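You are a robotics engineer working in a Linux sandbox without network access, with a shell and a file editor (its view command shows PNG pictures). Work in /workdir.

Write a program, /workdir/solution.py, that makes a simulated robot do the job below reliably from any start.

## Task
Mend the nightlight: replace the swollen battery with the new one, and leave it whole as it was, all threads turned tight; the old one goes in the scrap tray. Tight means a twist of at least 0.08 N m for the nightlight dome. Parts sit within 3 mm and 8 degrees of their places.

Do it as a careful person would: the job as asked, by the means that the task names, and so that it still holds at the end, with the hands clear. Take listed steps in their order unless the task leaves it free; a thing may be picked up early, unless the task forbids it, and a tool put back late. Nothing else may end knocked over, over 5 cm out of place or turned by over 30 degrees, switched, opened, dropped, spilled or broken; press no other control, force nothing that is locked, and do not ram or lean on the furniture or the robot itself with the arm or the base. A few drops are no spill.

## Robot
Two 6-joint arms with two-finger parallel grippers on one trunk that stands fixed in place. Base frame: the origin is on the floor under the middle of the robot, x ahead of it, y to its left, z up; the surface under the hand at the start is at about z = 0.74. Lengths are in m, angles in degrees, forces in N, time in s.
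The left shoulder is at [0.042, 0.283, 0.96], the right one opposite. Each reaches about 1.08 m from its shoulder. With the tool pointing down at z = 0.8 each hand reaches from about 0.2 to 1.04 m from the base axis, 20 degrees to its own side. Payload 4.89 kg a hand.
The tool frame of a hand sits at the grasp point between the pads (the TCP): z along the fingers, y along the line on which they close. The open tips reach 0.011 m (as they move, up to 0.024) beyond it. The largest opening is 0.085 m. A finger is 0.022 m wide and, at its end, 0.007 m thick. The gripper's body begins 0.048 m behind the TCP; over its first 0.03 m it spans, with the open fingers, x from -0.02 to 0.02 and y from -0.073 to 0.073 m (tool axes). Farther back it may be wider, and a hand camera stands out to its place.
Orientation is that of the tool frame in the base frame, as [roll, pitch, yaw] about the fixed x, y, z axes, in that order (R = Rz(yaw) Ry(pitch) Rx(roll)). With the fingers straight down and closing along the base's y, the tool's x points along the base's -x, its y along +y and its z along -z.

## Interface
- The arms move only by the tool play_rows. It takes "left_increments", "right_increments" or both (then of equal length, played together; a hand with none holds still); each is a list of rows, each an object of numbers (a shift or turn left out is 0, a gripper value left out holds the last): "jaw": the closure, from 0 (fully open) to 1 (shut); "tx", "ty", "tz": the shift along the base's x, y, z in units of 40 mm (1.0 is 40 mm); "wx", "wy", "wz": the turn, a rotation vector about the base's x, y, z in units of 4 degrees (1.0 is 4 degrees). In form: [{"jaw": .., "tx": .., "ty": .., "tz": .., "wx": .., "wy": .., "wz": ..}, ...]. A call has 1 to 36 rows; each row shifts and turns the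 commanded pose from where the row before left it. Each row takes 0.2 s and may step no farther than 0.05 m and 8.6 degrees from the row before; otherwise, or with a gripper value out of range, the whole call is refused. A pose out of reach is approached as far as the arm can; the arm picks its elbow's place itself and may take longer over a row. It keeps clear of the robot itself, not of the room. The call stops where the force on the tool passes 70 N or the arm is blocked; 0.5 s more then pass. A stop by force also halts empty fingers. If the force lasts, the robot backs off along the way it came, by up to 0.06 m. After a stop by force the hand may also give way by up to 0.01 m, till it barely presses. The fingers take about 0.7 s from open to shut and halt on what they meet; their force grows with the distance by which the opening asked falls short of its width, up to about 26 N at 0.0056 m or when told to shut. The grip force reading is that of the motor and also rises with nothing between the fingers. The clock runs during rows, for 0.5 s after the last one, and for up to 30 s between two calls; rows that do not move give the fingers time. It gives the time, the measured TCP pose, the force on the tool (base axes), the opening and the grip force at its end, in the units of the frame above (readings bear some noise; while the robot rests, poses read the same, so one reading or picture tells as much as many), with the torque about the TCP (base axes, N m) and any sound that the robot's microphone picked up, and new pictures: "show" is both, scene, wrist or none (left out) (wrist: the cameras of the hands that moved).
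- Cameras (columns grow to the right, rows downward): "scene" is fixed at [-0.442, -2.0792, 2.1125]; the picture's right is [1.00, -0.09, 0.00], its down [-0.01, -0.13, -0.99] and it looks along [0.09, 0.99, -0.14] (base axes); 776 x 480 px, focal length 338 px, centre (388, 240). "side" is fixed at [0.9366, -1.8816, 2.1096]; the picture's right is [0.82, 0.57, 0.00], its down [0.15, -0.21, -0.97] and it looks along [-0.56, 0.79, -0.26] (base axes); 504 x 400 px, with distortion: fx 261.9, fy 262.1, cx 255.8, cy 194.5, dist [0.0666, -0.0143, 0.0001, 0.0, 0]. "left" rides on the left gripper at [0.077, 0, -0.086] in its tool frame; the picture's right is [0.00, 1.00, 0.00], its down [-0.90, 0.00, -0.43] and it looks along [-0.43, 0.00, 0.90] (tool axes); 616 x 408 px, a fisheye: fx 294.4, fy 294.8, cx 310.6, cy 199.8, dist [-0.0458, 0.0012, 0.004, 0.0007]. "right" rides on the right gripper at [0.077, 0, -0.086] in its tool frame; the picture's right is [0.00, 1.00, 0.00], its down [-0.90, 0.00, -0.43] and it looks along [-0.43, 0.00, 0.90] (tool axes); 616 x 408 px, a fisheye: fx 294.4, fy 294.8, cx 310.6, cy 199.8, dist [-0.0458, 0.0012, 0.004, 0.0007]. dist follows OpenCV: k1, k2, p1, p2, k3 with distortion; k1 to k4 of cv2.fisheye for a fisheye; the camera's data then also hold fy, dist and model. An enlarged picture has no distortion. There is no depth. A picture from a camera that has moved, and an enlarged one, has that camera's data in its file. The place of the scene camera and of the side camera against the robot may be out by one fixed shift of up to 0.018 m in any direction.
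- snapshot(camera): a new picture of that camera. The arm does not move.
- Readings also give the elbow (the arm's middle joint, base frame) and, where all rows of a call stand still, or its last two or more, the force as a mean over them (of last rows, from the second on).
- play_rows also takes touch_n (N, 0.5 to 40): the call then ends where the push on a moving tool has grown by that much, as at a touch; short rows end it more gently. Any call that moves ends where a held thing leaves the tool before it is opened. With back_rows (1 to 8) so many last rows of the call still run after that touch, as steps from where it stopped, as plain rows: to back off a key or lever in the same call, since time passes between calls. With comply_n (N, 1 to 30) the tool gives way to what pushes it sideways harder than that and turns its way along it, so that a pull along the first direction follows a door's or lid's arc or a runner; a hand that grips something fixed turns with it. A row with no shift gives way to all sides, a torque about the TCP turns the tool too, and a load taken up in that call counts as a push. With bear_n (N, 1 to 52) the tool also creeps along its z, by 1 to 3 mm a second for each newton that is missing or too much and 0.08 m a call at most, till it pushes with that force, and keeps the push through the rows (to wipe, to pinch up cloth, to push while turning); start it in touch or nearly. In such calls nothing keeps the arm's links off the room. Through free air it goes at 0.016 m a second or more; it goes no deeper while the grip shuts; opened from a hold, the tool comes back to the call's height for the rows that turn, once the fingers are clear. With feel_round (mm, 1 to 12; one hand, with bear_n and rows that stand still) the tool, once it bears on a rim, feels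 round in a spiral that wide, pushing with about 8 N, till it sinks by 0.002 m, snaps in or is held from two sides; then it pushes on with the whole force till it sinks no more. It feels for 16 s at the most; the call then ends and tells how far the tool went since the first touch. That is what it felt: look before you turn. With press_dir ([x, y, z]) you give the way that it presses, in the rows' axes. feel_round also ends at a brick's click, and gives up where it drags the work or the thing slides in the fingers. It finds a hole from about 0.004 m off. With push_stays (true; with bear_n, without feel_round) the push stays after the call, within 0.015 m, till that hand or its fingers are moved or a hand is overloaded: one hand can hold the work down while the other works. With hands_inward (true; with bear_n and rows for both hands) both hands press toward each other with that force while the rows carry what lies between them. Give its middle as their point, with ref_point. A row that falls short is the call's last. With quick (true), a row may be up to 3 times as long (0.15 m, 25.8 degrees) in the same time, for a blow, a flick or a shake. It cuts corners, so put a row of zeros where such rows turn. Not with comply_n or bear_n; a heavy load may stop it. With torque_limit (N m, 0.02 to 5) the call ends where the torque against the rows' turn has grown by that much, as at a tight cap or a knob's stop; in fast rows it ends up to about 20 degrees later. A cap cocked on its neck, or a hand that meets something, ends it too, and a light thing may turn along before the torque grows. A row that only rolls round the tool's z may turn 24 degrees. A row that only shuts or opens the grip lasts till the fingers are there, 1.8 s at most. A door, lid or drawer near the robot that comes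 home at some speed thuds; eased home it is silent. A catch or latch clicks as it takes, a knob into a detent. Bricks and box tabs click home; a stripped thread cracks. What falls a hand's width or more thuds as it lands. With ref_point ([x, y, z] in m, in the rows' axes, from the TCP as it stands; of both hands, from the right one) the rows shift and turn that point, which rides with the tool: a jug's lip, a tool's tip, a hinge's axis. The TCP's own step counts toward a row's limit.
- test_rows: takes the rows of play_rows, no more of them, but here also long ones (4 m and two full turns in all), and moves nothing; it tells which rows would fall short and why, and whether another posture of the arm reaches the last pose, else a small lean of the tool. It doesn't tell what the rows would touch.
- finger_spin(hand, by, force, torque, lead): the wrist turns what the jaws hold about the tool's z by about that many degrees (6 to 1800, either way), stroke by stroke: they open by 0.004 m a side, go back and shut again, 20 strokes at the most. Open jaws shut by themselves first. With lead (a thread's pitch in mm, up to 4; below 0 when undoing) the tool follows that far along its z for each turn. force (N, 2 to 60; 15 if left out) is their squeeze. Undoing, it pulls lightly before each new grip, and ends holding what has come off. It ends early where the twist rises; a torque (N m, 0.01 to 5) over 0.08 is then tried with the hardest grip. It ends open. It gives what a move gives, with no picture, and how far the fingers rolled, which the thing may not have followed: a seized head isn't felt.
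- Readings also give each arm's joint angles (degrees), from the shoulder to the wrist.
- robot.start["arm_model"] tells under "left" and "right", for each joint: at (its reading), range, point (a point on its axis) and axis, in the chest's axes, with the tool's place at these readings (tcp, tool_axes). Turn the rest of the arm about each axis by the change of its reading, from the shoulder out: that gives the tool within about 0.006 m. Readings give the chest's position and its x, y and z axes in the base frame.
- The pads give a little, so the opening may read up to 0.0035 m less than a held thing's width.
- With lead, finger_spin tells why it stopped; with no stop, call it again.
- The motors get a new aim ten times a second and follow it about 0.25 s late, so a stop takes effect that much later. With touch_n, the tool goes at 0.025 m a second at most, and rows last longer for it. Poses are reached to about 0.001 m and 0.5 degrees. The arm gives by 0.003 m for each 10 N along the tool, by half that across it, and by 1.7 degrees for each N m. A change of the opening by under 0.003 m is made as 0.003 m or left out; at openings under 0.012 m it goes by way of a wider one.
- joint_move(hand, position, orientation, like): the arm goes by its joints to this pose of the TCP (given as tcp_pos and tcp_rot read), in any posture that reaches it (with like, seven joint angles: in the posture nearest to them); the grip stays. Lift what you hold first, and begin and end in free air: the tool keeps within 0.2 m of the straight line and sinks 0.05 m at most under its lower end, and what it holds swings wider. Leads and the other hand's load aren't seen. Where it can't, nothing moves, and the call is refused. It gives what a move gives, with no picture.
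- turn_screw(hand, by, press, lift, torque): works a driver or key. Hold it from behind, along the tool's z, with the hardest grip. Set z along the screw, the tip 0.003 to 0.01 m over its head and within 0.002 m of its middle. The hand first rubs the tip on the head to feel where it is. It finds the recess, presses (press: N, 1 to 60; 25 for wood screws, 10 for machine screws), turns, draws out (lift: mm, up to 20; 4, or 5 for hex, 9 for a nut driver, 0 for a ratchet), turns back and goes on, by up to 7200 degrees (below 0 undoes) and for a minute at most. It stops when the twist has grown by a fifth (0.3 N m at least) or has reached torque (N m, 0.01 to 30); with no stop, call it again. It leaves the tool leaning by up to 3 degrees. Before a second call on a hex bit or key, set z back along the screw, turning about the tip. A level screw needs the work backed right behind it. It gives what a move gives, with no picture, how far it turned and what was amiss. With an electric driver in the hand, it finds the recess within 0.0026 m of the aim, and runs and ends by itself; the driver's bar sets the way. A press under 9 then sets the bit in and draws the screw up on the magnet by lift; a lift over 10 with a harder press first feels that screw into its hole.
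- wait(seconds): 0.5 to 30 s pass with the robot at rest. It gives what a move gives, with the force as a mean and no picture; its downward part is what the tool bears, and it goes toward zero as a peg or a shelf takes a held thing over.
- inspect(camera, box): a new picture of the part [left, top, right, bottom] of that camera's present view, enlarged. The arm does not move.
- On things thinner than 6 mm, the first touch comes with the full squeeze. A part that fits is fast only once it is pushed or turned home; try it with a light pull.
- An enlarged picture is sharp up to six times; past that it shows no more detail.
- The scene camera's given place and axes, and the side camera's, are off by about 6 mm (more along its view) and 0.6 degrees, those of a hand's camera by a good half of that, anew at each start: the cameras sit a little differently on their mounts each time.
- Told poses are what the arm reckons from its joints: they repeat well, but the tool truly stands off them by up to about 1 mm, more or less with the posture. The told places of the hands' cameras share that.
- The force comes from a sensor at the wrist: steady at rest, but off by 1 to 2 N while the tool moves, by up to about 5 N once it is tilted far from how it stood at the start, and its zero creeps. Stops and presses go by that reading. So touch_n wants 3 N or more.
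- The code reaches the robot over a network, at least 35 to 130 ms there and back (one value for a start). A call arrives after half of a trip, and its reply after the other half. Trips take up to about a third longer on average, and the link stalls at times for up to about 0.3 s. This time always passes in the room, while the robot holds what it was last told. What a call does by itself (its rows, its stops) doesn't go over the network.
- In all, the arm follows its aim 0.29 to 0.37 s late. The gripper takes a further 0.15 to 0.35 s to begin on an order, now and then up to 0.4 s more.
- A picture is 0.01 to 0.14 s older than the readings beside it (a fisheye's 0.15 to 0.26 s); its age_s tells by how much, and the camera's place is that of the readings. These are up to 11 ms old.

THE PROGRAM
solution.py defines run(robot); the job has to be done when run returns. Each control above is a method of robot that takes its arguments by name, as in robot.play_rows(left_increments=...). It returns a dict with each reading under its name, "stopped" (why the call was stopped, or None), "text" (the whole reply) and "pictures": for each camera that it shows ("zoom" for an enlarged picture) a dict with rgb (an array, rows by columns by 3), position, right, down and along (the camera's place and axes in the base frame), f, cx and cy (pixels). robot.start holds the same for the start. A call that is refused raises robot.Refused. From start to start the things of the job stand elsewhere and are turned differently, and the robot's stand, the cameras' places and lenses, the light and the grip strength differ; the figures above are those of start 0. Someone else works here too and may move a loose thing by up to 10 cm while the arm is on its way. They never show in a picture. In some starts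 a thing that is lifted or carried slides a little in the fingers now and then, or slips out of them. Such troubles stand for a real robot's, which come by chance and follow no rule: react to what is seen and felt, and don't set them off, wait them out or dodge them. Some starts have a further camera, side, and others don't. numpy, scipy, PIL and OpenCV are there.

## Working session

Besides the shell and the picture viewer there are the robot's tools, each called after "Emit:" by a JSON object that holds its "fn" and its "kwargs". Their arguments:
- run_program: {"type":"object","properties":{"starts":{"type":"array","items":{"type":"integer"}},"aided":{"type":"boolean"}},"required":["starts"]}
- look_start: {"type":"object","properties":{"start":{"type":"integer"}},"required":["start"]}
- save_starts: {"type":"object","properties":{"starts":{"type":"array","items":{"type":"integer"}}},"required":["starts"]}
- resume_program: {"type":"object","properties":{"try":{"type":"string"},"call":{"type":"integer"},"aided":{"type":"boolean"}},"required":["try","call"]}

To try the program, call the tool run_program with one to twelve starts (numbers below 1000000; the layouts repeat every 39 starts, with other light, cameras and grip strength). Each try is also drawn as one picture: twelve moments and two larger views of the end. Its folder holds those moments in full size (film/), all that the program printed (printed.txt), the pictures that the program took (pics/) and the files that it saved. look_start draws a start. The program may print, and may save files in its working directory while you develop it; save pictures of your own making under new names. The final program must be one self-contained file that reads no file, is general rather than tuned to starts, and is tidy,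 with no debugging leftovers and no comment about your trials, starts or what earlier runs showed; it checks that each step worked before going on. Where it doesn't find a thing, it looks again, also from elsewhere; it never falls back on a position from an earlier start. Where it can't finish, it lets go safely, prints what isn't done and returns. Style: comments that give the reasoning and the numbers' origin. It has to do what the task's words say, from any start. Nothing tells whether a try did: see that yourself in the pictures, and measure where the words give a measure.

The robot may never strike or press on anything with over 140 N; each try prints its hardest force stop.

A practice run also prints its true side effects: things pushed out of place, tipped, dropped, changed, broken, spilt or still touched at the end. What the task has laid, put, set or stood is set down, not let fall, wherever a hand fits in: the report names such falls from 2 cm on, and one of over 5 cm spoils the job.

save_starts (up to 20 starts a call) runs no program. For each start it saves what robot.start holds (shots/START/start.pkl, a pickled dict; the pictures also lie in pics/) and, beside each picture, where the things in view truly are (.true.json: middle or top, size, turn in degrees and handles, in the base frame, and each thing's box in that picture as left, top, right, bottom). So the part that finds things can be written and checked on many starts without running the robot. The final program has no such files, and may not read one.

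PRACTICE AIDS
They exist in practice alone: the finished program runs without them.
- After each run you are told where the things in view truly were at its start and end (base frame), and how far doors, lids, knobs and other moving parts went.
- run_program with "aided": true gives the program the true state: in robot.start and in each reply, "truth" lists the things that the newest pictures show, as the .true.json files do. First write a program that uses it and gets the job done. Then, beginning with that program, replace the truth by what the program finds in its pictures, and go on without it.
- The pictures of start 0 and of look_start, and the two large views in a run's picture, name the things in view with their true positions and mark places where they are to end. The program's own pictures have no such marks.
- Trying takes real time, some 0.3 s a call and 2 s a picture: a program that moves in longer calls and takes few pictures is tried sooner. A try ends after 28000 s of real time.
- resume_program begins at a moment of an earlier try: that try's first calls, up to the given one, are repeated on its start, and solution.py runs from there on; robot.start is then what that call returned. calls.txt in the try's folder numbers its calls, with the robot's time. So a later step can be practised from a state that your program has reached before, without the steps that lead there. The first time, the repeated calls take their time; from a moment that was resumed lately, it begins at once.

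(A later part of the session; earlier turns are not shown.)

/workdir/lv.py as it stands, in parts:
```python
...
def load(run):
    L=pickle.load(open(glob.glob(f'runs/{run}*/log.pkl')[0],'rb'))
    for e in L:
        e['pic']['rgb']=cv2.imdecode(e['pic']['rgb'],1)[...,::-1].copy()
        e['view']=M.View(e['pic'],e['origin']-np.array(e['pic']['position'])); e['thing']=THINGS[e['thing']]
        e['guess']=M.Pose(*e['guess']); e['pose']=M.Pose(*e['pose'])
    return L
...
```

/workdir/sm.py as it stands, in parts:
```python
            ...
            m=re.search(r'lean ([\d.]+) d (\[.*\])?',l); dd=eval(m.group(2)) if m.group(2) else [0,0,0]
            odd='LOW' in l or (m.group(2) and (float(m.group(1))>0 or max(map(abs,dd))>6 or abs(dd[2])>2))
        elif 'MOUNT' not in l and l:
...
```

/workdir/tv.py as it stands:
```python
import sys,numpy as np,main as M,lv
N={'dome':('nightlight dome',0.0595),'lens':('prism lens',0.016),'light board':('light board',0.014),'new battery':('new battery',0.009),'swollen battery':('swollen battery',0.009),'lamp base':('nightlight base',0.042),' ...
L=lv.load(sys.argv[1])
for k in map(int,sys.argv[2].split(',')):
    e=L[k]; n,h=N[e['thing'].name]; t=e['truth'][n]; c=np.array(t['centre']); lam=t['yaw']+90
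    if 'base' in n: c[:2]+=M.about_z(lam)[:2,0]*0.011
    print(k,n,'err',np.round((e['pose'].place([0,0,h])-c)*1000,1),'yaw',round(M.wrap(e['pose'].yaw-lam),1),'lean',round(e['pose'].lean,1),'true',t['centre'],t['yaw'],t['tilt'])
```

View /workdir/runs/021_start14/film.png

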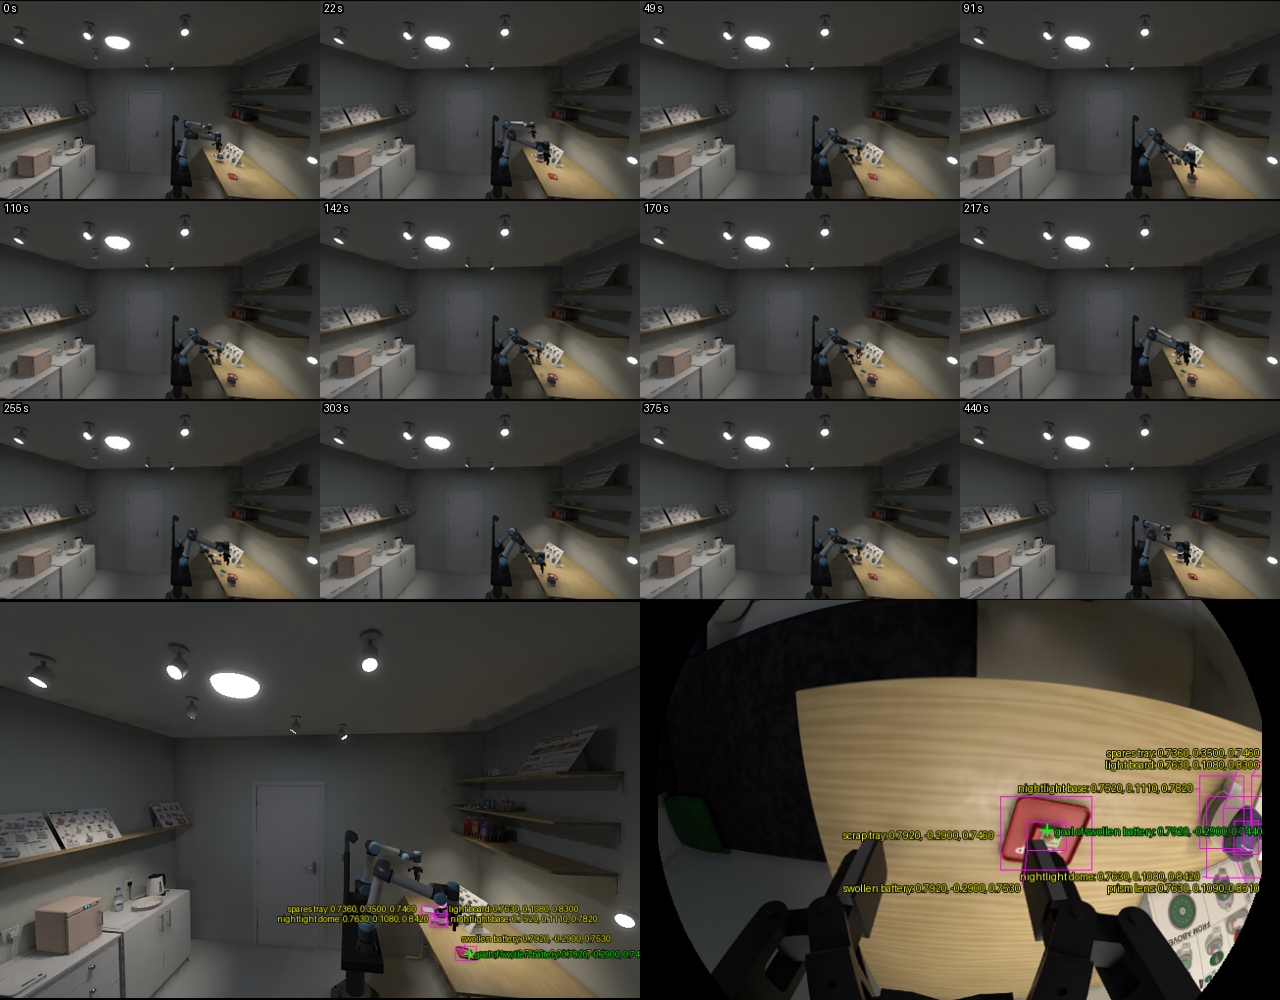

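```bash
cd /workdir && python3 - <<'E'
import pickle,glob
L=pickle.load(open('runs/021_start14/log.pkl','rb'))
print(L[4]['truth']['nightlight dome'])
for d in sorted(glob.glob('runs/021*')+glob.glob('runs/019*')):
    L=pickle.load(open(d+'/log.pkl','rb'))
    out=[]
    for e in L:
        if e['thing'] in('dome','nightlight') and 'nightlight dome' in e['truth']:
            t=e['truth']['nightlight dome']; b=e['truth'].get('nightlight base')
            k=[k for k in t if 'yaw' in k or 'turn' in k or 'deg' in k][0]
            out.append((round((t[k]-b[k]+180)%360-180) if b else None, round(t['middle'][2]*1000)))
    print(d,out[2:])
E
grep -h "\.spin " runs/021_start*/log.txt | sed 's/.*fingers rolled/rolled/' | cut -c1-60
```

```text
{'name': 'nightlight dome', 'centre': [0.709, 0.041, 0.842], 'size': [0.108, 0.108, 0.119], 'yaw': -100.0, 'tilt': 0, 'foot_top_z': [0.782, 0.901]}
rolled: -370.0 strokes: 3 stopped: it has come off its threa
rolled: 345.0 strokes: 5 stopped: the twist at the wrist ros
rolled: -551.0 strokes: 5 stopped: it has come off its threa
rolled: 360.0 strokes: 5 stopped: the twist at the wrist ros
rolled: -550.0 strokes: 4 stopped: it has come off its threa
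rolled: 362.0 strokes: 5 stopped: the twist at the wrist ros
rolled: -370.0 strokes: 3 stopped: it has come off its threa
rolled: 357.0 strokes: 5 stopped: the twist at the wrist ros
rolled: -551.0 strokes: 5 stopped: it has come off its threa
rolled: 359.0 strokes: 5 stopped: the twist at the wrist ros
rolled: -551.0 strokes: 5 stopped: it has come off its threa
rolled: 356.0 strokes: 5 stopped: the twist at the wrist ros
rolled: -551.0 strokes: 5 stopped: it has come off its threa
rolled: 359.0 strokes: 5 stopped: the twist at the wrist ros
rolled: -551.0 strokes: 5 stopped: it has come off its threa
rolled: 362.0 strokes: 5 stopped: the twist at the wrist rosTraceback (most recent call last):
  File "<stdin>", line 11, in <module>
KeyError: 'middle'
```

```bash
cd /workdir && python3 - <<'E'
import pickle,glob
for d in sorted(glob.glob('runs/021*')+glob.glob('runs/019*')):
    L=pickle.load(open(d+'/log.pkl','rb'))
    out=[]
    for e in L:
        if e['thing'] in('dome','nightlight') and 'nightlight dome' in e['truth']:
            t=e['truth']['nightlight dome']; b=e['truth'].get('nightlight base')
            out.append((round((t['yaw']-b['yaw']+180)%360-180) if b else None, round(t['centre'][2]*1000)))
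    print(d,out[2:])
E
grep -n -A4 "unscrew.spin" runs/021_start14/log.txt runs/021_start16/log.txt | cut -c1-220; ls runs/021_start14 runs/021_start14/pics | head -30
```

```text
runs/019_start1 [(0, 842), (0, 842), (-2, 799), (-2, 799), (-3, 799), (-3, 799), (-3, 941), (-3, 846), (1, 842), (1, 842)]
runs/019_start18 [(0, 842), (0, 842), (-179, 799), (-179, 799), (-180, 940), (-180, 846), (-180, 842), (179, 842)]
runs/019_start27 [(0, 842), (0, 842), (-6, 799), (-6, 799), (-6, 941), (-6, 846), (-7, 842), (-7, 842)]
runs/019_start8 [(0, 842), (0, 842), (2, 799), (2, 799), (1, 941), (1, 846), (3, 842), (3, 842)]
runs/021_start14 [(0, 842), (0, 842), (-180, 799), (-180, 799), (179, 940), (179, 846), (177, 842), (177, 842)]
runs/021_start16 [(0, 842), (0, 842), (1, 799), (1, 799), (1, 940), (0, 846), (-1, 842), (-1, 842)]
runs/021_start20 [(0, 842), (0, 842), (1, 799), (1, 799), (1, 942), (0, 846), (2, 842), (1, 842)]
runs/021_start23 [(0, 842), (0, 842), (-180, 799), (-180, 799), (-180, 940), (-180, 846), (-180, 842), (-180, 842)]
runs/021_start24 [(0, 842), (0, 842), (1, 799), (1, 799), (1, 940), (2, 846), (0, 842), (1, 842)]
runs/021_start25 [(0, 842), (0, 842), (1, 799), (1, 799), (1, 940), (0, 846), (3, 842), (4, 842)]
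runs/021_start26 [(0, 842), (0, 842), (1, 799), (1, 799), (1, 941), (2, 846), (2, 842), (1, 842)]
runs/021_start28 [(0, 842), (0, 842), (1, 799), (1, 799), (0, 940), (0, 846), (3, 842), (3, 842)]
runs/021_start14/log.txt:31:30 t75 r park.take.unscrew.spin {'by': -720, 'force': 25, 'lead': -4.0} [708.8, 40.3, 913.2] g32.0 F[-0.0, 0.0, -1.0] fingers rolled: -370.0 strokes: 3 stopped: it has come off its thread and 
runs/021_start14/log.txt-32-31 t77 r park.take.unscrew.feel {'touch_n': 8} [708.6, 40.2, 935.1] g32.0 F[-0.0, 0.0, -1.0]
runs/021_start14/log.txt-33-32 t83 r park.take.unscrew.go  [708.4, 40.1, 935.4] g32.0 F[-0.0, 0.0, -1.0]
runs/021_start14/log.txt-34-33 t85 r park.set_down.carry.go  [708.3, 40.1, 1005.0] g32.0 F[-0.0, 0.0, -1.0]
runs/021_start14/log.txt-35-34 t86 r park.set_down.carry.go  [707.7, -99.4, 1005.9] g32.0 F[-0.0, 1.0, -1.0]
--
runs/021_start16/log.txt:31:30 t102 r park.take.unscrew.spin {'by': -720, 'force': 25, 'lead': -4.0} [707.5, 39.9, 915.3] g32.0 F[1.0, 0.0, -1.0] fingers rolled: -551.0 strokes: 5 stopped: it has come off its thread and 
runs/021_start16/log.txt-32-31 t104 r park.take.unscrew.feel {'touch_n': 8} [707.0, 40.2, 934.9] g32.0 F[0.0, 0.0, -1.0]
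runs/021_start16/log.txt-33-32 t111 r park.take.unscrew.go  [707.4, 40.3, 935.2] g32.0 F[0.0, 0.0, -0.0]
runs/021_start16/log.txt-34-33 t112 r park.set_down.carry.go  [707.5, 40.2, 1004.5] g32.0 F[0.0, 0.0, -2.0]
runs/021_start16/log.txt-35-34 t114 r park.set_down.carry.go  [691.3, -99.7, 1004.3] g32.0 F[0.0, 1.0, -1.0]
runs/021_start14:
calls.txt
film
film.png
log.pkl
log.txt
pics
printed.txt
solution.py

runs/021_start14/pics:
000_left.json
000_left.png
000_right.json
000_right.png
000_scene.json
000_scene.png
000_side.json
000_side.png
003_zoom.json
003_zoom.png
007_zoom.json
007_zoom.png
009_left.json
009_left.png
012_right.json
012_right.png
020_zoom.json
020_zoom.png
031_zoom.json
```

```bash
cd /workdir && python3 - <<'E'
import pickle,cv2,numpy as np
L=pickle.load(open('runs/021_start14/log.pkl','rb'))
ims=[]
for k,e in enumerate(L):
    if e['thing'] in('dome','nightlight') and e['reach']<0.1:
        im=cv2.imdecode(e['pic']['rgb'],1); ims.append(cv2.resize(im,(400,400))); print(k,e['thing'],im.shape)
ims=[ims[0],ims[1],ims[3],ims[-3],ims[-2],ims[-1]]
cv2.imwrite('v/a.png',np.vstack([np.hstack(ims[:3]),np.hstack(ims[3:])]))
E
```

```text
3 nightlight (616, 616, 3)
4 dome (616, 616, 3)
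5 dome (616, 616, 3)
34 dome (616, 616, 3)
35 dome (616, 616, 3)
36 dome (616, 616, 3)
37 dome (616, 616, 3)
38 dome (616, 616, 3)
39 nightlight (616, 616, 3)
```

View /workdir/v/a.png

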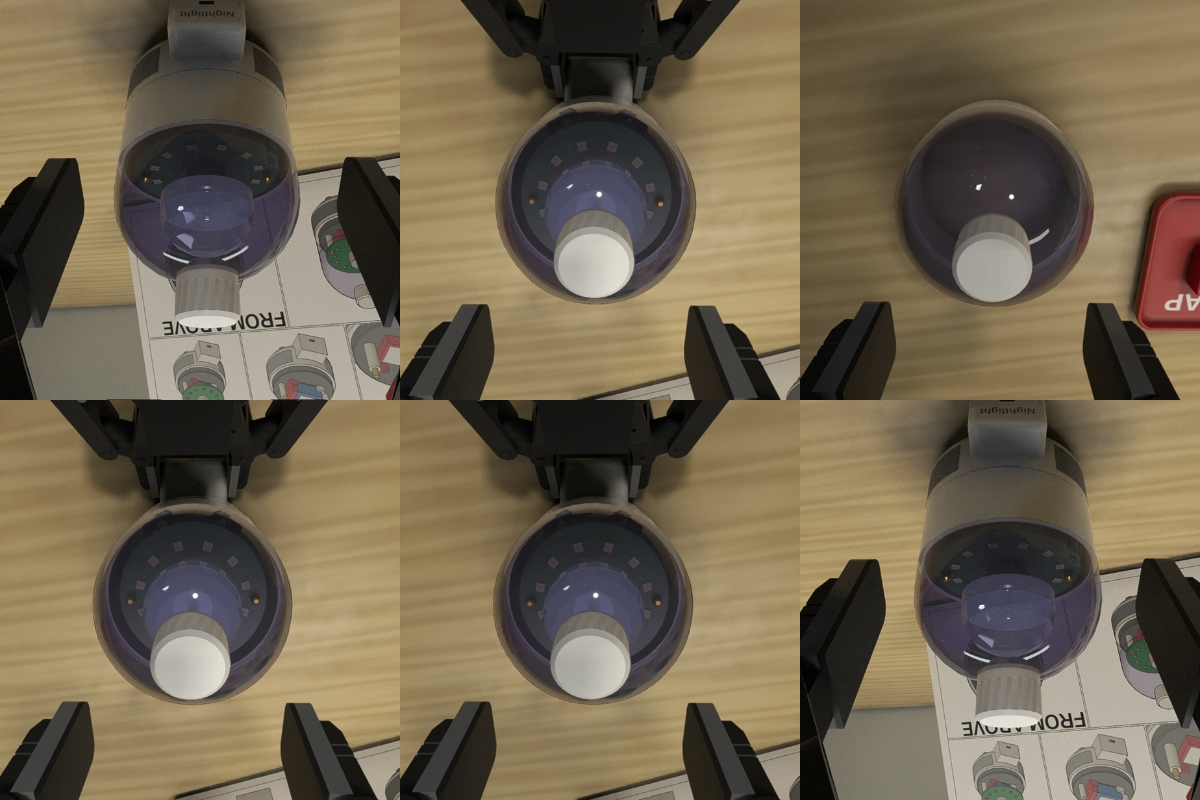

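Emit:
{"fn": "run_program", "kwargs": {"starts": [29,30,31,32,34,35,37,38,39,42,46,51], "aided": true}}

```text
start 29: the program ran to its end; ended at 477 s after 251 calls; force stops 0; side effects: none; picture: runs/022_start29/film.png
truly, at the start (base frame, m): nightlight base middle [0.767, 0.143, 0.782], turned -94.0 degrees; prism lens middle [0.777, 0.142, 0.851], turned -94.0 degrees; new battery middle [0.769, 0.325, 0.753], turned -60.0 degrees; light board middle [0.777, 0.142, 0.83], turned -94.0 degrees; nightlight dome middle [0.777, 0.142, 0.842], turned -94.0 degrees; lamp scrap top [0.855, -0.304, 0.744], turned -82.0 degrees; spares tray middle [0.769, 0.325, 0.746], turned -60.0 degrees
truly, at the end (base frame, m): nightlight base middle [0.766, 0.142, 0.782], turned -95.0 degrees; prism lens middle [0.777, 0.141, 0.851], turned -94.0 degrees; new battery middle [0.777, 0.141, 0.802], turned -95.0 degrees; light board middle [0.777, 0.141, 0.83], turned -94.0 degrees; nightlight dome middle [0.777, 0.141, 0.842], turned -93.0 degrees; swollen battery middle [0.855, -0.304, 0.753], turned -100.0 degrees; lamp scrap top [0.855, -0.304, 0.744], turned -82.0 degrees; spares tray middle [0.769, 0.325, 0.746], turned -60.0 degrees; scrap tray middle [0.855, -0.304, 0.746], turned -82.0 degrees
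truly, parts that move: mailer left front ear turns from 90 (shut) to 0 (open) degrees: -0 at the start, -0 to -0 on the way, -0 at the end; mailer front wall turns from 90 (shut) to 0 (open) degrees: 0 at the start, 0 to 0 on the way, 0 at the end; mailer right front ear turns from 90 (shut) to 0 (open) degrees: -0 at the start, -0 to -0 on the way, -0 at the end
The nightlight is mended.
calls 251 t 477.1

start 30: the program ran to its end; ended at 504 s after 257 calls; force stops 0; side effects: none; picture: runs/022_start30/film.png
truly, at the start (base frame, m): nightlight base middle [0.784, 0.128, 0.782], turned -71.0 degrees; prism lens middle [0.794, 0.132, 0.851], turned -71.0 degrees; new battery middle [0.849, 0.311, 0.753], turned -73.0 degrees; light board middle [0.794, 0.132, 0.83], turned -71.0 degrees; nightlight dome middle [0.794, 0.132, 0.842], turned -71.0 degrees; lamp scrap top [0.882, -0.312, 0.744], turned -84.0 degrees
truly, at the end (base frame, m): nightlight base middle [0.783, 0.128, 0.782], turned -71.0 degrees; prism lens middle [0.794, 0.132, 0.851], turned -70.0 degrees; new battery middle [0.794, 0.132, 0.802], turned -71.0 degrees; light board middle [0.794, 0.132, 0.83], turned -70.0 degrees; nightlight dome middle [0.794, 0.132, 0.842], turned -62.0 degrees; swollen battery middle [0.882, -0.311, 0.753], turned -101.0 degrees; lamp scrap top [0.882, -0.312, 0.744], turned -84.0 degrees; spares tray middle [0.849, 0.31, 0.746], turned -73.0 degrees; scrap tray middle [0.882, -0.312, 0.746], turned -84.0 degrees
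truly, parts that move: mailer left front ear turns from 90 (shut) to 0 (open) degrees: -0 at the start, -0 to -0 on the way, -0 at the end; mailer front wall turns from 90 (shut) to 0 (open) degrees: 0 at the start, 0 to 0 on the way, 0 at the end; mailer right front ear turns from 90 (shut) to 0 (open) degrees: -0 at the start, -0 to -0 on the way, -0 at the end
The nightlight is mended.
calls 257 t 503.9

start 31: the program ran to its end; ended at 475 s after 254 calls; force stops 0; side effects: none; picture: runs/022_start31/film.png
truly, at the start (base frame, m): nightlight base middle [0.855, 0.137, 0.782], turned -68.0 degrees; prism lens middle [0.865, 0.141, 0.851], turned -68.0 degrees; new battery middle [0.826, 0.311, 0.753], turned -83.0 degrees; light board middle [0.865, 0.141, 0.83], turned -68.0 degrees; nightlight dome middle [0.865, 0.141, 0.842], turned -68.0 degrees; lamp scrap top [0.854, -0.31, 0.744], turned -93.0 degrees; spares tray middle [0.826, 0.311, 0.746], turned -83.0 degrees; scrap tray middle [0.854, -0.31, 0.746], turned -93.0 degrees
truly, at the end (base frame, m): nightlight base middle [0.855, 0.139, 0.782], turned -68.0 degrees; prism lens middle [0.865, 0.143, 0.851], turned -68.0 degrees; new battery middle [0.865, 0.143, 0.802], turned -68.0 degrees; light board middle [0.865, 0.143, 0.83], turned -68.0 degrees; nightlight dome middle [0.865, 0.143, 0.842], turned -69.0 degrees; swollen battery middle [0.855, -0.309, 0.753], turned -100.0 degrees; lamp scrap top [0.854, -0.31, 0.744], turned -93.0 degrees; spares tray middle [0.826, 0.311, 0.746], turned -83.0 degrees; scrap tray middle [0.854, -0.31, 0.746], turned -93.0 degrees
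The nightlight is mended.
calls 254 t 475.1

start 32: the program ran to its end; ended at 554 s after 259 calls; force stops 0; side effects: none; picture: runs/022_start32/film.png
truly, at the start (base frame, m): nightlight base middle [0.9, -0.117, 0.782], turned -80.0 degrees; prism lens middle [0.911, -0.115, 0.851], turned -80.0 degrees; new battery middle [0.884, 0.241, 0.753], turned -112.0 degrees; light board middle [0.911, -0.115, 0.83], turned -80.0 degrees; nightlight dome middle [0.911, -0.115, 0.842], turned -80.0 degrees; lamp scrap top [0.855, -0.389, 0.744], turned -85.0 degrees
truly, at the end (base frame, m): nightlight base middle [0.897, -0.116, 0.782], turned -81.0 degrees; prism lens middle [0.908, -0.115, 0.851], turned -80.0 degrees; new battery middle [0.908, -0.114, 0.802], turned -80.0 degrees; light board middle [0.908, -0.114, 0.83], turned -80.0 degrees; nightlight dome middle [0.908, -0.114, 0.842], turned 70.0 degrees; swollen battery middle [0.856, -0.389, 0.753], turned -100.0 degrees; lamp scrap top [0.855, -0.389, 0.744], turned -85.0 degrees; scrap tray middle [0.855, -0.389, 0.746], turned -85.0 degrees; spares tray middle [0.884, 0.241, 0.746], turned -112.0 degrees
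The nightlight is mended.
calls 259 t 553.8

start 34: the program ran to its end; ended at 480 s after 268 calls; force stops 0; side effects: none; picture: runs/022_start34/film.png
truly, at the start (base frame, m): nightlight base middle [0.774, -0.132, 0.782], turned -117.0 degrees; prism lens middle [0.783, -0.137, 0.851], turned -117.0 degrees; new battery middle [0.799, 0.293, 0.753], turned -84.0 degrees; light board middle [0.783, -0.137, 0.83], turned -117.0 degrees; nightlight dome middle [0.783, -0.137, 0.842], turned -117.0 degrees; lamp scrap top [0.79, -0.341, 0.744], turned -97.0 degrees; spares tray middle [0.799, 0.293, 0.746], turned -84.0 degrees; nightlight leaflet middle [1.033, 0.188, 0.873], turned -80.0 degrees; scrap tray middle [0.79, -0.341, 0.746], turned -97.0 degrees
truly, at the end (base frame, m): nightlight base middle [0.774, -0.13, 0.782], turned -118.0 degrees; prism lens middle [0.783, -0.135, 0.851], turned -117.0 degrees; new battery middle [0.784, -0.135, 0.802], turned -118.0 degrees; light board middle [0.784, -0.135, 0.83], turned -118.0 degrees; nightlight dome middle [0.784, -0.135, 0.842], turned 68.0 degrees; swollen battery middle [0.79, -0.341, 0.753], turned -100.0 degrees; lamp scrap top [0.79, -0.341, 0.744], turned -97.0 degrees; scrap tray middle [0.79, -0.341, 0.746], turned -97.0 degrees; spares tray middle [0.799, 0.293, 0.746], turned -84.0 degrees
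The nightlight is mended.
calls 268 t 480.1

start 35: the program ran to its end; ended at 465 s after 253 calls; force stops 0; side effects: none; picture: runs/022_start35/film.png
truly, at the start (base frame, m): nightlight base middle [0.805, 0.061, 0.782], turned -65.0 degrees; prism lens middle [0.815, 0.066, 0.851], turned -65.0 degrees; new battery middle [0.815, 0.241, 0.753], turned -57.0 degrees; light board middle [0.815, 0.066, 0.83], turned -65.0 degrees; nightlight dome middle [0.815, 0.066, 0.842], turned -65.0 degrees; lamp scrap top [0.863, -0.38, 0.744], turned -68.0 degrees; spares tray middle [0.815, 0.241, 0.746], turned -57.0 degrees
truly, at the end (base frame, m): nightlight base middle [0.804, 0.062, 0.782], turned -65.0 degrees; prism lens middle [0.814, 0.067, 0.851], turned -65.0 degrees; new battery middle [0.814, 0.067, 0.802], turned -64.0 degrees; light board middle [0.814, 0.067, 0.83], turned -65.0 degrees; nightlight dome middle [0.814, 0.067, 0.842], turned 114.0 degrees; swollen battery middle [0.862, -0.379, 0.753], turned -100.0 degrees; lamp scrap top [0.863, -0.38, 0.744], turned -68.0 degrees; scrap tray middle [0.863, -0.38, 0.746], turned -68.0 degrees; spares tray middle [0.815, 0.241, 0.746], turned -57.0 degrees
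truly, parts that move: mailer front wall turns from 90 (shut) to 0 (open) degrees: 0 at the start, 0 to 0 on the way, 0 at the end
The nightlight is mended.
calls 253 t 464.7

start 37: the program ran to its end; ended at 517 s after 268 calls; force stops 0; side effects: none; picture: runs/022_start37/film.png
truly, at the start (base frame, m): nightlight base middle [0.749, 0.075, 0.782], turned -133.0 degrees; prism lens middle [0.757, 0.067, 0.851], turned -133.0 degrees; new battery middle [0.794, 0.283, 0.753], turned -65.0 degrees; light board middle [0.757, 0.067, 0.83], turned -133.0 degrees; nightlight dome middle [0.757, 0.067, 0.842], turned -133.0 degrees; lamp scrap top [0.84, -0.361, 0.744], turned -93.0 degrees; spares tray middle [0.794, 0.283, 0.746], turned -65.0 degrees; scrap tray middle [0.84, -0.361, 0.746], turned -93.0 degrees
truly, at the end (base frame, m): nightlight base middle [0.748, 0.075, 0.782], turned -134.0 degrees; prism lens middle [0.756, 0.067, 0.851], turned -164.0 degrees; new battery middle [0.756, 0.068, 0.802], turned -134.0 degrees; light board middle [0.756, 0.068, 0.83], turned -134.0 degrees; nightlight dome middle [0.756, 0.068, 0.842], turned -134.0 degrees; swollen battery middle [0.84, -0.362, 0.753], turned -100.0 degrees; lamp scrap top [0.84, -0.361, 0.744], turned -93.0 degrees; spares tray middle [0.794, 0.283, 0.746], turned -65.0 degrees; scrap tray middle [0.84, -0.361, 0.746], turned -93.0 degrees
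The nightlight is mended.
calls 268 t 516.6

start 38: the program ran to its end; ended at 478 s after 254 calls; force stops 0; side effects: none; picture: runs/022_start38/film.png
truly, at the start (base frame, m): nightlight base middle [0.692, -0.01, 0.782], turned -70.0 degrees; prism lens middle [0.703, -0.007, 0.851], turned -70.0 degrees; new battery middle [0.778, 0.286, 0.753], turned -122.0 degrees; light board middle [0.703, -0.007, 0.83], turned -70.0 degrees; nightlight dome middle [0.703, -0.007, 0.842], turned -70.0 degrees; lamp scrap top [0.825, -0.343, 0.744], turned -68.0 degrees; spares tray middle [0.778, 0.286, 0.746], turned -122.0 degrees
truly, at the end (base frame, m): nightlight base middle [0.692, -0.009, 0.782], turned -69.0 degrees; prism lens middle [0.702, -0.005, 0.851], turned -69.0 degrees; new battery middle [0.702, -0.005, 0.802], turned -69.0 degrees; light board middle [0.702, -0.005, 0.83], turned -69.0 degrees; nightlight dome middle [0.702, -0.005, 0.842], turned -63.0 degrees; swollen battery middle [0.825, -0.343, 0.753], turned -100.0 degrees; lamp scrap top [0.825, -0.343, 0.744], turned -68.0 degrees; spares tray middle [0.778, 0.286, 0.746], turned -122.0 degrees; scrap tray middle [0.825, -0.343, 0.746], turned -68.0 degrees
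truly, parts that move: mailer front wall turns from 90 (shut) to 0 (open) degrees: 0 at the start, 0 to 0 on the way, 0 at the end; mailer right front ear turns from 90 (shut) to 0 (open) degrees: -0 at the start, -0 to -0 on the way, -0 at the end
The nightlight is mended.
calls 254 t 478.5

start 39: the program ran to its end; ended at 495 s after 272 calls; force stops 0; side effects: none; picture: runs/022_start39/film.png
truly, at the start (base frame, m): nightlight base middle [0.814, -0.039, 0.782], turned -108.0 degrees; prism lens middle [0.824, -0.042, 0.851], turned -108.0 degrees; new battery middle [0.817, 0.286, 0.753], turned -87.0 degrees; light board middle [0.824, -0.042, 0.83], turned -108.0 degrees; nightlight dome middle [0.824, -0.042, 0.842], turned -108.0 degrees; lamp scrap top [0.802, -0.331, 0.744], turned -62.0 degrees; spares tray middle [0.817, 0.286, 0.746], turned -87.0 degrees; scrap tray middle [0.802, -0.331, 0.746], turned -62.0 degrees
truly, at the end (base frame, m): nightlight base middle [0.814, -0.039, 0.782], turned -107.0 degrees; prism lens middle [0.824, -0.042, 0.851], turned -107.0 degrees; new battery middle [0.824, -0.042, 0.802], turned -107.0 degrees; light board middle [0.824, -0.042, 0.83], turned -107.0 degrees; nightlight dome middle [0.824, -0.042, 0.842], turned -102.0 degrees; swollen battery middle [0.802, -0.331, 0.753], turned -100.0 degrees; lamp scrap top [0.802, -0.331, 0.744], turned -62.0 degrees; scrap tray middle [0.802, -0.331, 0.746], turned -62.0 degrees; spares tray middle [0.817, 0.286, 0.746], turned -87.0 degrees
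The nightlight is mended.
calls 272 t 494.7

start 42: the program ran to its end; ended at 470 s after 253 calls; force stops 0; side effects: none; picture: runs/022_start42/film.png
truly, at the start (base frame, m): nightlight base middle [0.768, -0.095, 0.782], turned -121.0 degrees; prism lens middle [0.777, -0.101, 0.851], turned -121.0 degrees; new battery middle [0.776, 0.299, 0.753], turned -92.0 degrees; light board middle [0.777, -0.101, 0.83], turned -121.0 degrees; nightlight dome middle [0.777, -0.101, 0.842], turned -121.0 degrees; lamp scrap top [0.793, -0.335, 0.744], turned -79.0 degrees; scrap tray middle [0.793, -0.335, 0.746], turned -79.0 degrees; spares tray middle [0.776, 0.299, 0.746], turned -92.0 degrees
truly, at the end (base frame, m): nightlight base middle [0.767, -0.094, 0.782], turned -122.0 degrees; prism lens middle [0.777, -0.1, 0.851], turned -122.0 degrees; new battery middle [0.777, -0.1, 0.802], turned -122.0 degrees; light board middle [0.777, -0.1, 0.83], turned -122.0 degrees; nightlight dome middle [0.777, -0.1, 0.842], turned -121.0 degrees; swollen battery middle [0.792, -0.335, 0.753], turned -100.0 degrees; lamp scrap top [0.793, -0.335, 0.744], turned -79.0 degrees; scrap tray middle [0.793, -0.335, 0.746], turned -79.0 degrees; spares tray middle [0.776, 0.299, 0.746], turned -92.0 degrees
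truly, parts that move: mailer front wall turns from 90 (shut) to 0 (open) degrees: 0 at the start, 0 to 0 on the way, 0 at the end; mailer right front ear turns from 90 (shut) to 0 (open) degrees: -0 at the start, -0 to -0 on the way, -0 at the end; mailer left front ear turns from 90 (shut) to 0 (open) degrees: -0 at the start, -0 to -0 on the way, -0 at the end
The nightlight is mended.
calls 253 t 470.3

start 46: the program ran to its end; ended at 481 s after 254 calls; force stops 0; side effects: none; picture: runs/022_start46/film.png
truly, at the start (base frame, m): nightlight base middle [0.775, 0.194, 0.782], turned -140.0 degrees; prism lens middle [0.782, 0.185, 0.851], turned -140.0 degrees; new battery middle [0.817, 0.388, 0.753], turned -88.0 degrees; light board middle [0.782, 0.185, 0.83], turned -140.0 degrees; nightlight dome middle [0.782, 0.185, 0.842], turned -140.0 degrees; lamp scrap top [0.879, -0.24, 0.744], turned -83.0 degrees; spares tray middle [0.817, 0.388, 0.746], turned -88.0 degrees
truly, at the end (base frame, m): nightlight base middle [0.775, 0.194, 0.782], turned -140.0 degrees; prism lens middle [0.781, 0.185, 0.851], turned -139.0 degrees; new battery middle [0.782, 0.185, 0.802], turned -140.0 degrees; light board middle [0.782, 0.185, 0.83], turned -140.0 degrees; nightlight dome middle [0.782, 0.185, 0.842], turned -133.0 degrees; swollen battery middle [0.88, -0.241, 0.753], turned -100.0 degrees; lamp scrap top [0.879, -0.24, 0.744], turned -83.0 degrees; spares tray middle [0.817, 0.388, 0.746], turned -88.0 degrees; scrap tray middle [0.879, -0.24, 0.746], turned -83.0 degrees
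The nightlight is mended.
calls 254 t 480.6

start 51: the program ran to its end; ended at 485 s after 256 calls; force stops 0; side effects: none; picture: runs/022_start51/film.png
truly, at the start (base frame, m): nightlight base middle [0.841, -0.116, 0.782], turned -75.0 degrees; prism lens middle [0.852, -0.113, 0.851], turned -75.0 degrees; new battery middle [0.73, 0.249, 0.753], turned -95.0 degrees; light board middle [0.852, -0.113, 0.83], turned -75.0 degrees; nightlight dome middle [0.852, -0.113, 0.842], turned -75.0 degrees; lamp scrap top [0.799, -0.393, 0.744], turned -63.0 degrees; spares tray middle [0.73, 0.249, 0.746], turned -95.0 degrees; scrap tray middle [0.799, -0.393, 0.746], turned -63.0 degrees
truly, at the end (base frame, m): nightlight base middle [0.842, -0.118, 0.782], turned -75.0 degrees; prism lens middle [0.853, -0.116, 0.851], turned -76.0 degrees; new battery middle [0.852, -0.115, 0.802], turned -75.0 degrees; light board middle [0.852, -0.115, 0.83], turned -76.0 degrees; nightlight dome middle [0.852, -0.115, 0.842], turned 106.0 degrees; swollen battery middle [0.798, -0.394, 0.753], turned -100.0 degrees; lamp scrap top [0.799, -0.393, 0.744], turned -63.0 degrees; scrap tray middle [0.799, -0.393, 0.746], turned -63.0 degrees; spares tray middle [0.73, 0.249, 0.746], turned -95.0 degrees
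truly, parts that move: mailer front wall turns from 90 (shut) to 0 (open) degrees: 0 at the start, 0 to 0 on the way, 0 at the end; mailer right front ear turns from 90 (shut) to 0 (open) degrees: -0 at the start, -0 to -0 on the way, -0 at the end
The nightlight is mended.
calls 256 t 484.5
```

```bash
cd /workdir; sed -i "s/or ('TOUCH' in l and \"'touch_n': 3\" not in l)/or ('TOUCH' in l and \"'touch_n': 3\" not in l and \"'touch_n': 7\" not in l)/; s/float(m.group(1))>0 or/float(m.group(1))>1.2 or/; s/abs(dd\[2\])>2))/abs(dd[2])>2.6))/" sm.py; python3 sm.py 022 170 10
```

```text
== runs/022_start29 calls 251 snaps 2 grips 8 spins 2
== runs/022_start30 calls 257 snaps 2 grips 8 spins 2
   172 t337 r put_back.lower_into_lamp.bear {'bear_n': 8, 'feel_round': 4} [759, 36.4, 846.1] g24.0 F[1, 2, -0] the right tool went since the first touch: [-0.0015, -0.003, 
== runs/022_start31 calls 254 snaps 2 grips 8 spins 2
== runs/022_start32 calls 259 snaps 2 grips 8 spins 2
      SEE #34 dome fit 0.07 LOW at [726.2, -471.9, 739.9] yaw -10.0 lean 0.0 d [26.2, 3.1, -0.1]
   216 t433 r put_back.take.grip.find_part.find.search.travel.go  [669.2, -474.6, 1000.9] g59.9 F[0, 0, 0]
      SEE #36 dome fit 0.07 LOW at [761.5, 2.9, 782] yaw -9.6 lean 0.0 d [2.7, -37.9, -0]
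== runs/022_start34 calls 268 snaps 2 grips 9 spins 2
      SEE #18 new battery fit 0.83 at [707.7, 38.5, 834.6] yaw -9.4 lean 1.0 d [0.2, 0, -4.7]
   193 t329 r put_back.lower_into_lamp.carry.go  [774.6, -76.7, 803.3] g42.8 F[0, -1, 0] stopped in row 5 (right hand): the held thing left the tool; the commanded pose is n
      SEE #31 lens fit 0.66 at [772, -88.2, 740] yaw -13.0 lean 0.0 d [-2.6, -11.5, -0]
== runs/022_start35 calls 253 snaps 2 grips 8 spins 2
== runs/022_start37 calls 268 snaps 2 grips 8 spins 2
   130 t267 l fit_new_battery.lower_into_lamp.bear {'bear_n': 8, 'feel_round': 4} [761.4, 43.7, 820.4] g34.0 F[1, -0, -0] the left tool went since the first touch: [0.0033, 
      SEE #28 lens fit 0.00 LOW at [720.6, -257, 740] yaw -7.0 lean 0.0 d [25.6, 18, 0]
   188 t352 r put_back.take.grip.find_part.find.search.travel.go  [665.1, -274.7, 999.3] g78.4 F[-0, -0, 0]
      SEE #30 lens fit 0.17 LOW at [765.1, 12.9, 835] yaw -2.0 lean 0.0 d [5.9, -27.6, -0]
      SEE #31 lens fit 0.59 at [719.2, -348.6, 732.6] yaw 3.1 lean 13.5 d [-2.5, 2.4, 6.2]
      SEE #32 lens fit 0.51 at [720.9, -343.4, 734.3] yaw 13.3 lean 12.7 d [1.7, 5.2, 1.8]
      SEE #33 lens fit 0.54 at [720.3, -344.3, 731.9] yaw 11.7 lean 12.6 d [1.1, 4.3, -0.6]
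   202 t374 r put_back.take.grip.reach_round.feel {'touch_n': 4} [721.5, -339.6, 752.9] g78.4 F[-0, -1, 1] TOUCH
      SEE #34 lens fit 0.68 at [715.8, -345.6, 739.4] yaw 22.3 lean 0.4 d [-4.6, -1.3, 7.4]
   204 t377 r put_back.take.grip.shut_on.set_gap  [721.9, -339.6, 759.9] g52.9 F[-4, -1, 15]
== runs/022_start38 calls 254 snaps 2 grips 8 spins 2
   130 t257 l fit_new_battery.lower_into_lamp.bear {'bear_n': 8, 'feel_round': 4} [706.9, 40, 822.1] g34.0 F[1, 0, 1] the left tool went since the first touch: [-0.0001, -0.
== runs/022_start39 calls 272 snaps 2 grips 9 spins 2
      SEE #18 new battery fit 0.84 at [709, 39.2, 831.8] yaw -10.7 lean 0.2 d [0.2, -0.1, -7.5]
   222 t375 r put_back.lower_into_lamp.carry.go  [666.6, -299.2, 905.8] g0.0 F[1, 0, -1] stopped in row 5 (right hand): the held thing left the tool; the commanded pose is n
      SEE #37 dome fit 0.05 LOW at [652.2, -291.7, 740] yaw -9.6 lean 0.0 d [-14.5, 7.3, 0]
   230 t388 r put_back.take.grip.find_part.find.search.travel.go  [636.1, -299, 999.8] g60.1 F[0, -0, -1]
      SEE #39 dome fit 0.21 LOW at [709.9, 36.3, 782] yaw -9.4 lean 0.0 d [-0.9, -3.6, -0]
== runs/022_start42 calls 253 snaps 2 grips 8 spins 2
== runs/022_start46 calls 254 snaps 2 grips 8 spins 2
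== runs/022_start51 calls 256 snaps 2 grips 8 spins 2
      SEE #18 new battery fit 0.82 at [708.1, 43.1, 831.5] yaw -10.2 lean 0.6 d [-0, 0, -7.8]
   201 t356 r put_back.lower_into_lamp.bear {'bear_n': 8, 'feel_round': 4} [710.6, 38.1, 857.6] g54.0 F[0, 0, -1] the right tool went since the first touch: [0.0002, -0.0025
```

```bash
cd /workdir && sed -n '/SEE #28 lens/,/SEE #37/p' runs/022_start37/log.txt | cut -c1-175 | sed 's/put_back\.//; s/find_part.find.//' ; python3 tv.py 022_start37 28,29,30,31,32,33,34,35; echo; sed -n '/^220 /,/SEE #43/p' runs/022_start39/log.txt | cut -c1-175| sed 's/put_back\.//; s/find_part.find.//'; python3 tv.py 022_start39 37,38,40,41
```

```text
   SEE #28 lens fit 0.00 LOW at [720.6, -257.0, 740.0] yaw -7.0 lean 0.0 d [25.6, 18.0, 0.0]
188 t352 r take.grip.search.travel.go  [665.1, -274.7, 999.3] g78.4 F[-0.0, -0.0, 0.0]
   SEE #29 lens fit 1.00 at [721.7, -351.0, 726.3] yaw -9.5 lean 15.3 d 
   SEE #30 lens fit 0.17 LOW at [765.1, 12.9, 835.0] yaw -2.0 lean 0.0 d [5.9, -27.6, -0.0]
190 t355 r take.grip.travel.go  [717.1, -347.5, 897.5] g78.4 F[-0.0, -0.0, 0.0]
191 t357 r take.grip.travel.go  [717.5, -347.5, 796.7] g78.4 F[0.0, -0.0, 1.0]
   SEE #31 lens fit 0.59 at [719.2, -348.6, 732.6] yaw 3.1 lean 13.5 d [-2.5, 2.4, 6.2]
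193 t362 r take.grip.reach_round.go  [717.2, -352.0, 802.2] g78.4 F[0.0, -1.0, 0.0]
194 t364 r take.grip.reach_round.feel {'touch_n': 4} [717.5, -352.2, 752.6] g78.4 F[0.0, -1.0, 1.0]
   SEE #32 lens fit 0.51 at [720.9, -343.4, 734.3] yaw 13.3 lean 12.7 d [1.7, 5.2, 1.8]
196 t365 r take.grip.set_gap  [717.6, -352.2, 752.6] g78.4 F[-0.0, -1.0, 1.0]
197 t367 r take.grip.go  [717.1, -352.0, 802.8] g78.4 F[0.0, -1.0, 0.0]
198 t368 r take.grip.find_part.set_gap  [717.3, -352.0, 802.9] g78.4 F[-0.0, -0.0, 0.0]
199 t369 r take.grip.travel.go  [717.3, -352.0, 802.9] g78.4 F[0.0, -1.0, 0.0]
   SEE #33 lens fit 0.54 at [720.3, -344.3, 731.9] yaw 11.7 lean 12.6 d [1.1, 4.3, -0.6]
201 t371 r take.grip.reach_round.go  [721.7, -339.7, 802.4] g78.4 F[-0.0, -0.0, -0.0]
202 t374 r take.grip.reach_round.feel {'touch_n': 4} [721.5, -339.6, 752.9] g78.4 F[-0.0, -1.0, 1.0] TOUCH
   SEE #34 lens fit 0.68 at [715.8, -345.6, 739.4] yaw 22.3 lean 0.4 d [-4.6, -1.3, 7.4]
204 t377 r take.grip.shut_on.set_gap  [721.9, -339.6, 759.9] g52.9 F[-4.0, -1.0, 15.0]
205 t379 r take.feel {'touch_n': 20} [721.8, -339.2, 769.4] g52.9 F[0.0, -1.0, -0.0]
206 t380 r lower_into_lamp.carry.go  [721.6, -339.4, 809.7] g52.9 F[0.0, -0.0, -1.0]
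207 t382 r lower_into_lamp.carry.go  [745.8, -95.2, 809.5] g52.9 F[0.0, -1.0, -0.0]
208 t384 r lower_into_lamp.carry.go  [745.9, -95.2, 885.6] g52.9 F[0.0, -0.0, -1.0]
209 t386 r lower_into_lamp.carry.go  [759.0, 40.8, 884.8] g52.9 F[-0.0, -1.0, -0.0]
   SEE #35 lens fit 0.53 at [751.2, 42.6, 864.2] yaw 0.9 lean 1.2 d [-7.8, 1.8, 7.3]
211 t388 r lower_into_lamp.go  [766.3, 37.1, 884.9] g52.9 F[0.0, -1.0, -0.0]
212 t389 r lower_into_lamp.feel {'touch_n': 4} [766.4, 37.3, 869.3] g52.9 F[-0.0, -1.0, 0.0]
213 t392 r lower_into_lamp.feel {'touch_n': 3} [766.0, 37.2, 854.8] g52.9 F[-0.0, -1.0, 0.0] TOUCH
214 t394 r is_seated.release.set_gap  [766.0, 37.2, 854.8] g77.5 F[-1.0, -1.0, 0.0]
215 t395 r is_seated.go  [766.2, 37.2, 905.7] g77.5 F[-0.0, -1.0, -1.0]
216 t396 r is_seated.measure_lamp.set_gap  [766.2, 37.3, 906.1] g85.2 F[-0.0, -1.0, -0.0]
217 t398 r is_seated.measure_lamp.find.travel.go  [759.0, 40.6, 906.4] g85.2 F[0.0, -1.0, 0.0]
   SEE #36 light board fit 0.67 at [759.0, 40.3, 815.1] yaw -10.3 lean 0.0 d [-0.2, -0.1, -0.9]
219 t400 r is_seated.find_part.set_gap  [759.0, 40.5, 906.4] g78.4 F[0.0, -1.0, -0.0]
220 t401 r is_seated.travel.go  [759.0, 40.5, 906.3] g78.4 F[0.0, -1.0, -0.0]
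   SEE #37 lens fit 0.49 at [758.9, 40.0, 833.9] yaw -10.6 lean 0.0 d [-0.2, -0.4, -1.1]
28 prism lens err [ 4.6 88.   0. ] yaw 2.0 lean 0.0 true [0.716, -0.345, 0.756] -99.0 0
29 prism lens err [  2.1  -3.8 -14.2] yaw -0.5 lean 15.3 true [0.716, -0.345, 0.756] -99.0 0
30 prism lens err [ 49.1 357.9  95. ] yaw 7.0 lean 0.0 true [0.716, -0.345, 0.756] -99.0 0
31 prism lens err [ 1.4 -6.8 -7.9] yaw 12.1 lean 13.5 true [0.716, -0.345, 0.756] -99.0 0
32 prism lens err [ 6.4  4.8 -6. ] yaw 22.3 lean 12.7 true [0.716, -0.345, 0.756] -99.0 0
33 prism lens err [ 5.   4.2 -8.5] yaw 20.7 lean 12.6 true [0.716, -0.345, 0.756] -99.0 0
34 prism lens err [-0.3 -0.7 -0.6] yaw 31.3 lean 0.4 true [0.716, -0.345, 0.756] -99.0 0
35 prism lens err [ 0.5 -0.6 -0.8] yaw 29.9 lean 1.2 true [0.751, 0.043, 0.881] -119.0 0

220 t373 r take.feel {'touch_n': 20} [651.0, -416.1, 878.8] g32.0 F[1.0, -0.0, -2.0]
221 t374 r lower_into_lamp.carry.go  [651.2, -416.1, 905.6] g32.0 F[0.0, -0.0, -2.0]
222 t375 r lower_into_lamp.carry.go  [666.6, -299.2, 905.8] g0.0 F[1.0, 0.0, -1.0] stopped in row 5 (right hand): the held thing left the tool; the commanded pose is 
223 t377 r measure_lamp.set_gap  [666.6, -299.2, 905.9] g85.3 F[0.0, 0.0, -1.0]
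224 t380 r measure_lamp.find.travel.go  [711.4, 40.5, 955.0] g85.3 F[-0.0, -0.0, -1.0]
   SEE #36 light board fit 0.76 at [710.9, 39.9, 816.5] yaw -9.3 lean 0.0 d [-0.0, 0.1, 0.5]
226 t382 r take.grip.find_part.set_gap  [711.4, 40.3, 955.1] g60.1 F[-0.0, -0.0, -0.0]
227 t385 r take.grip.travel.go  [666.6, -299.4, 913.5] g60.1 F[0.0, 0.0, -1.0]
228 t386 r take.grip.travel.go  [666.6, -299.1, 913.2] g60.1 F[0.0, 0.0, -1.0]
   SEE #37 dome fit 0.05 LOW at [652.2, -291.7, 740.0] yaw -9.6 lean 0.0 d [-14.5, 7.3, 0.0]
230 t388 r take.grip.search.travel.go  [636.1, -299.0, 999.8] g60.1 F[0.0, -0.0, -1.0]
   SEE #38 dome fit 0.61 at [657.6, -361.7, 739.6] yaw -9.6 lean 0.0 d 
   SEE #39 dome fit 0.21 LOW at [709.9, 36.3, 782.0] yaw -9.4 lean 0.0 d [-0.9, -3.6, -0.0]
232 t392 r take.grip.travel.go  [658.5, -361.8, 913.3] g60.5 F[1.0, 0.0, -1.0]
233 t393 r take.grip.travel.go  [658.3, -361.8, 913.2] g60.1 F[0.0, 0.0, -1.0]
   SEE #40 dome fit 0.74 at [655.6, -359.5, 739.1] yaw -9.6 lean 0.0 d [-2.0, 2.2, -0.4]
235 t397 r take.grip.reach_round.go  [655.8, -359.3, 913.3] g60.5 F[0.0, -1.0, -1.0]
236 t400 r take.grip.reach_round.feel {'touch_n': 4} [656.1, -359.2, 862.5] g60.1 F[0.0, -0.0, -0.0]
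   SEE #41 dome fit 0.53 at [656.9, -361.3, 739.5] yaw -9.6 lean 0.0 d [1.3, -1.7, 0.3]
238 t402 r take.grip.shut_on.set_gap  [656.0, -359.2, 862.7] g32.0 F[0.0, 0.0, -0.0]
239 t404 r take.feel {'touch_n': 20} [655.9, -359.2, 878.7] g32.0 F[0.0, -0.0, -2.0]
240 t405 r lower_into_lamp.carry.go  [655.5, -359.0, 905.7] g32.0 F[0.0, 0.0, -1.0]
241 t407 r lower_into_lamp.carry.go  [692.0, -94.6, 905.6] g32.0 F[0.0, -0.0, -2.0]
242 t409 r lower_into_lamp.carry.go  [692.1, -95.2, 1004.2] g32.0 F[0.0, 0.0, -2.0]
243 t411 r lower_into_lamp.carry.go  [710.5, 40.3, 1004.2] g32.0 F[-0.0, -0.0, -2.0]
   SEE #42 dome fit 0.53 at [711.9, 39.9, 880.7] yaw -9.6 lean 0.0 d [1.4, -0.2, 0.1]
245 t412 r lower_into_lamp.go  [709.6, 40.8, 1004.3] g32.0 F[-0.0, -0.0, -1.0]
246 t416 r lower_into_lamp.feel {'touch_n': 4} [709.6, 40.3, 922.2] g32.0 F[0.0, -1.0, -1.0]
247 t418 r lower_into_lamp.feel {'touch_n': 3} [709.3, 40.5, 909.2] g32.0 F[-1.0, -1.0, 0.0] TOUCH
248 t420 r is_seated.release.set_gap  [709.3, 40.5, 909.2] g59.8 F[1.0, 0.0, -1.0]
249 t421 r is_seated.go  [709.1, 40.6, 959.4] g59.8 F[1.0, -0.0, -1.0]
250 t422 r is_seated.find_part.set_gap  [709.2, 40.6, 959.3] g59.8 F[0.0, -1.0, -1.0]
251 t423 r is_seated.travel.go  [711.2, 39.4, 959.6] g59.8 F[-0.0, -0.0, -1.0]
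   SEE #43 dome fit 0.73 at [711.1, 39.9, 785.4] yaw -9.3 lean 0.0 d [0.3, -0.1, -0.6]
37 nightlight dome err [-3.8 69.3  0.5] yaw -0.6 lean 0.0 true [0.656, -0.361, 0.799] -99.0 0
38 nightlight dome err [ 1.6 -0.7  0.1] yaw -0.6 lean 0.0 true [0.656, -0.361, 0.799] -99.0 0
40 nightlight dome err [-0.4  1.5 -0.4] yaw -0.6 lean 0.0 true [0.656, -0.361, 0.799] -99.0 0
41 nightlight dome err [ 0.9 -0.3 -0. ] yaw -0.6 lean 0.0 true [0.656, -0.361, 0.799] -99.0 0
```

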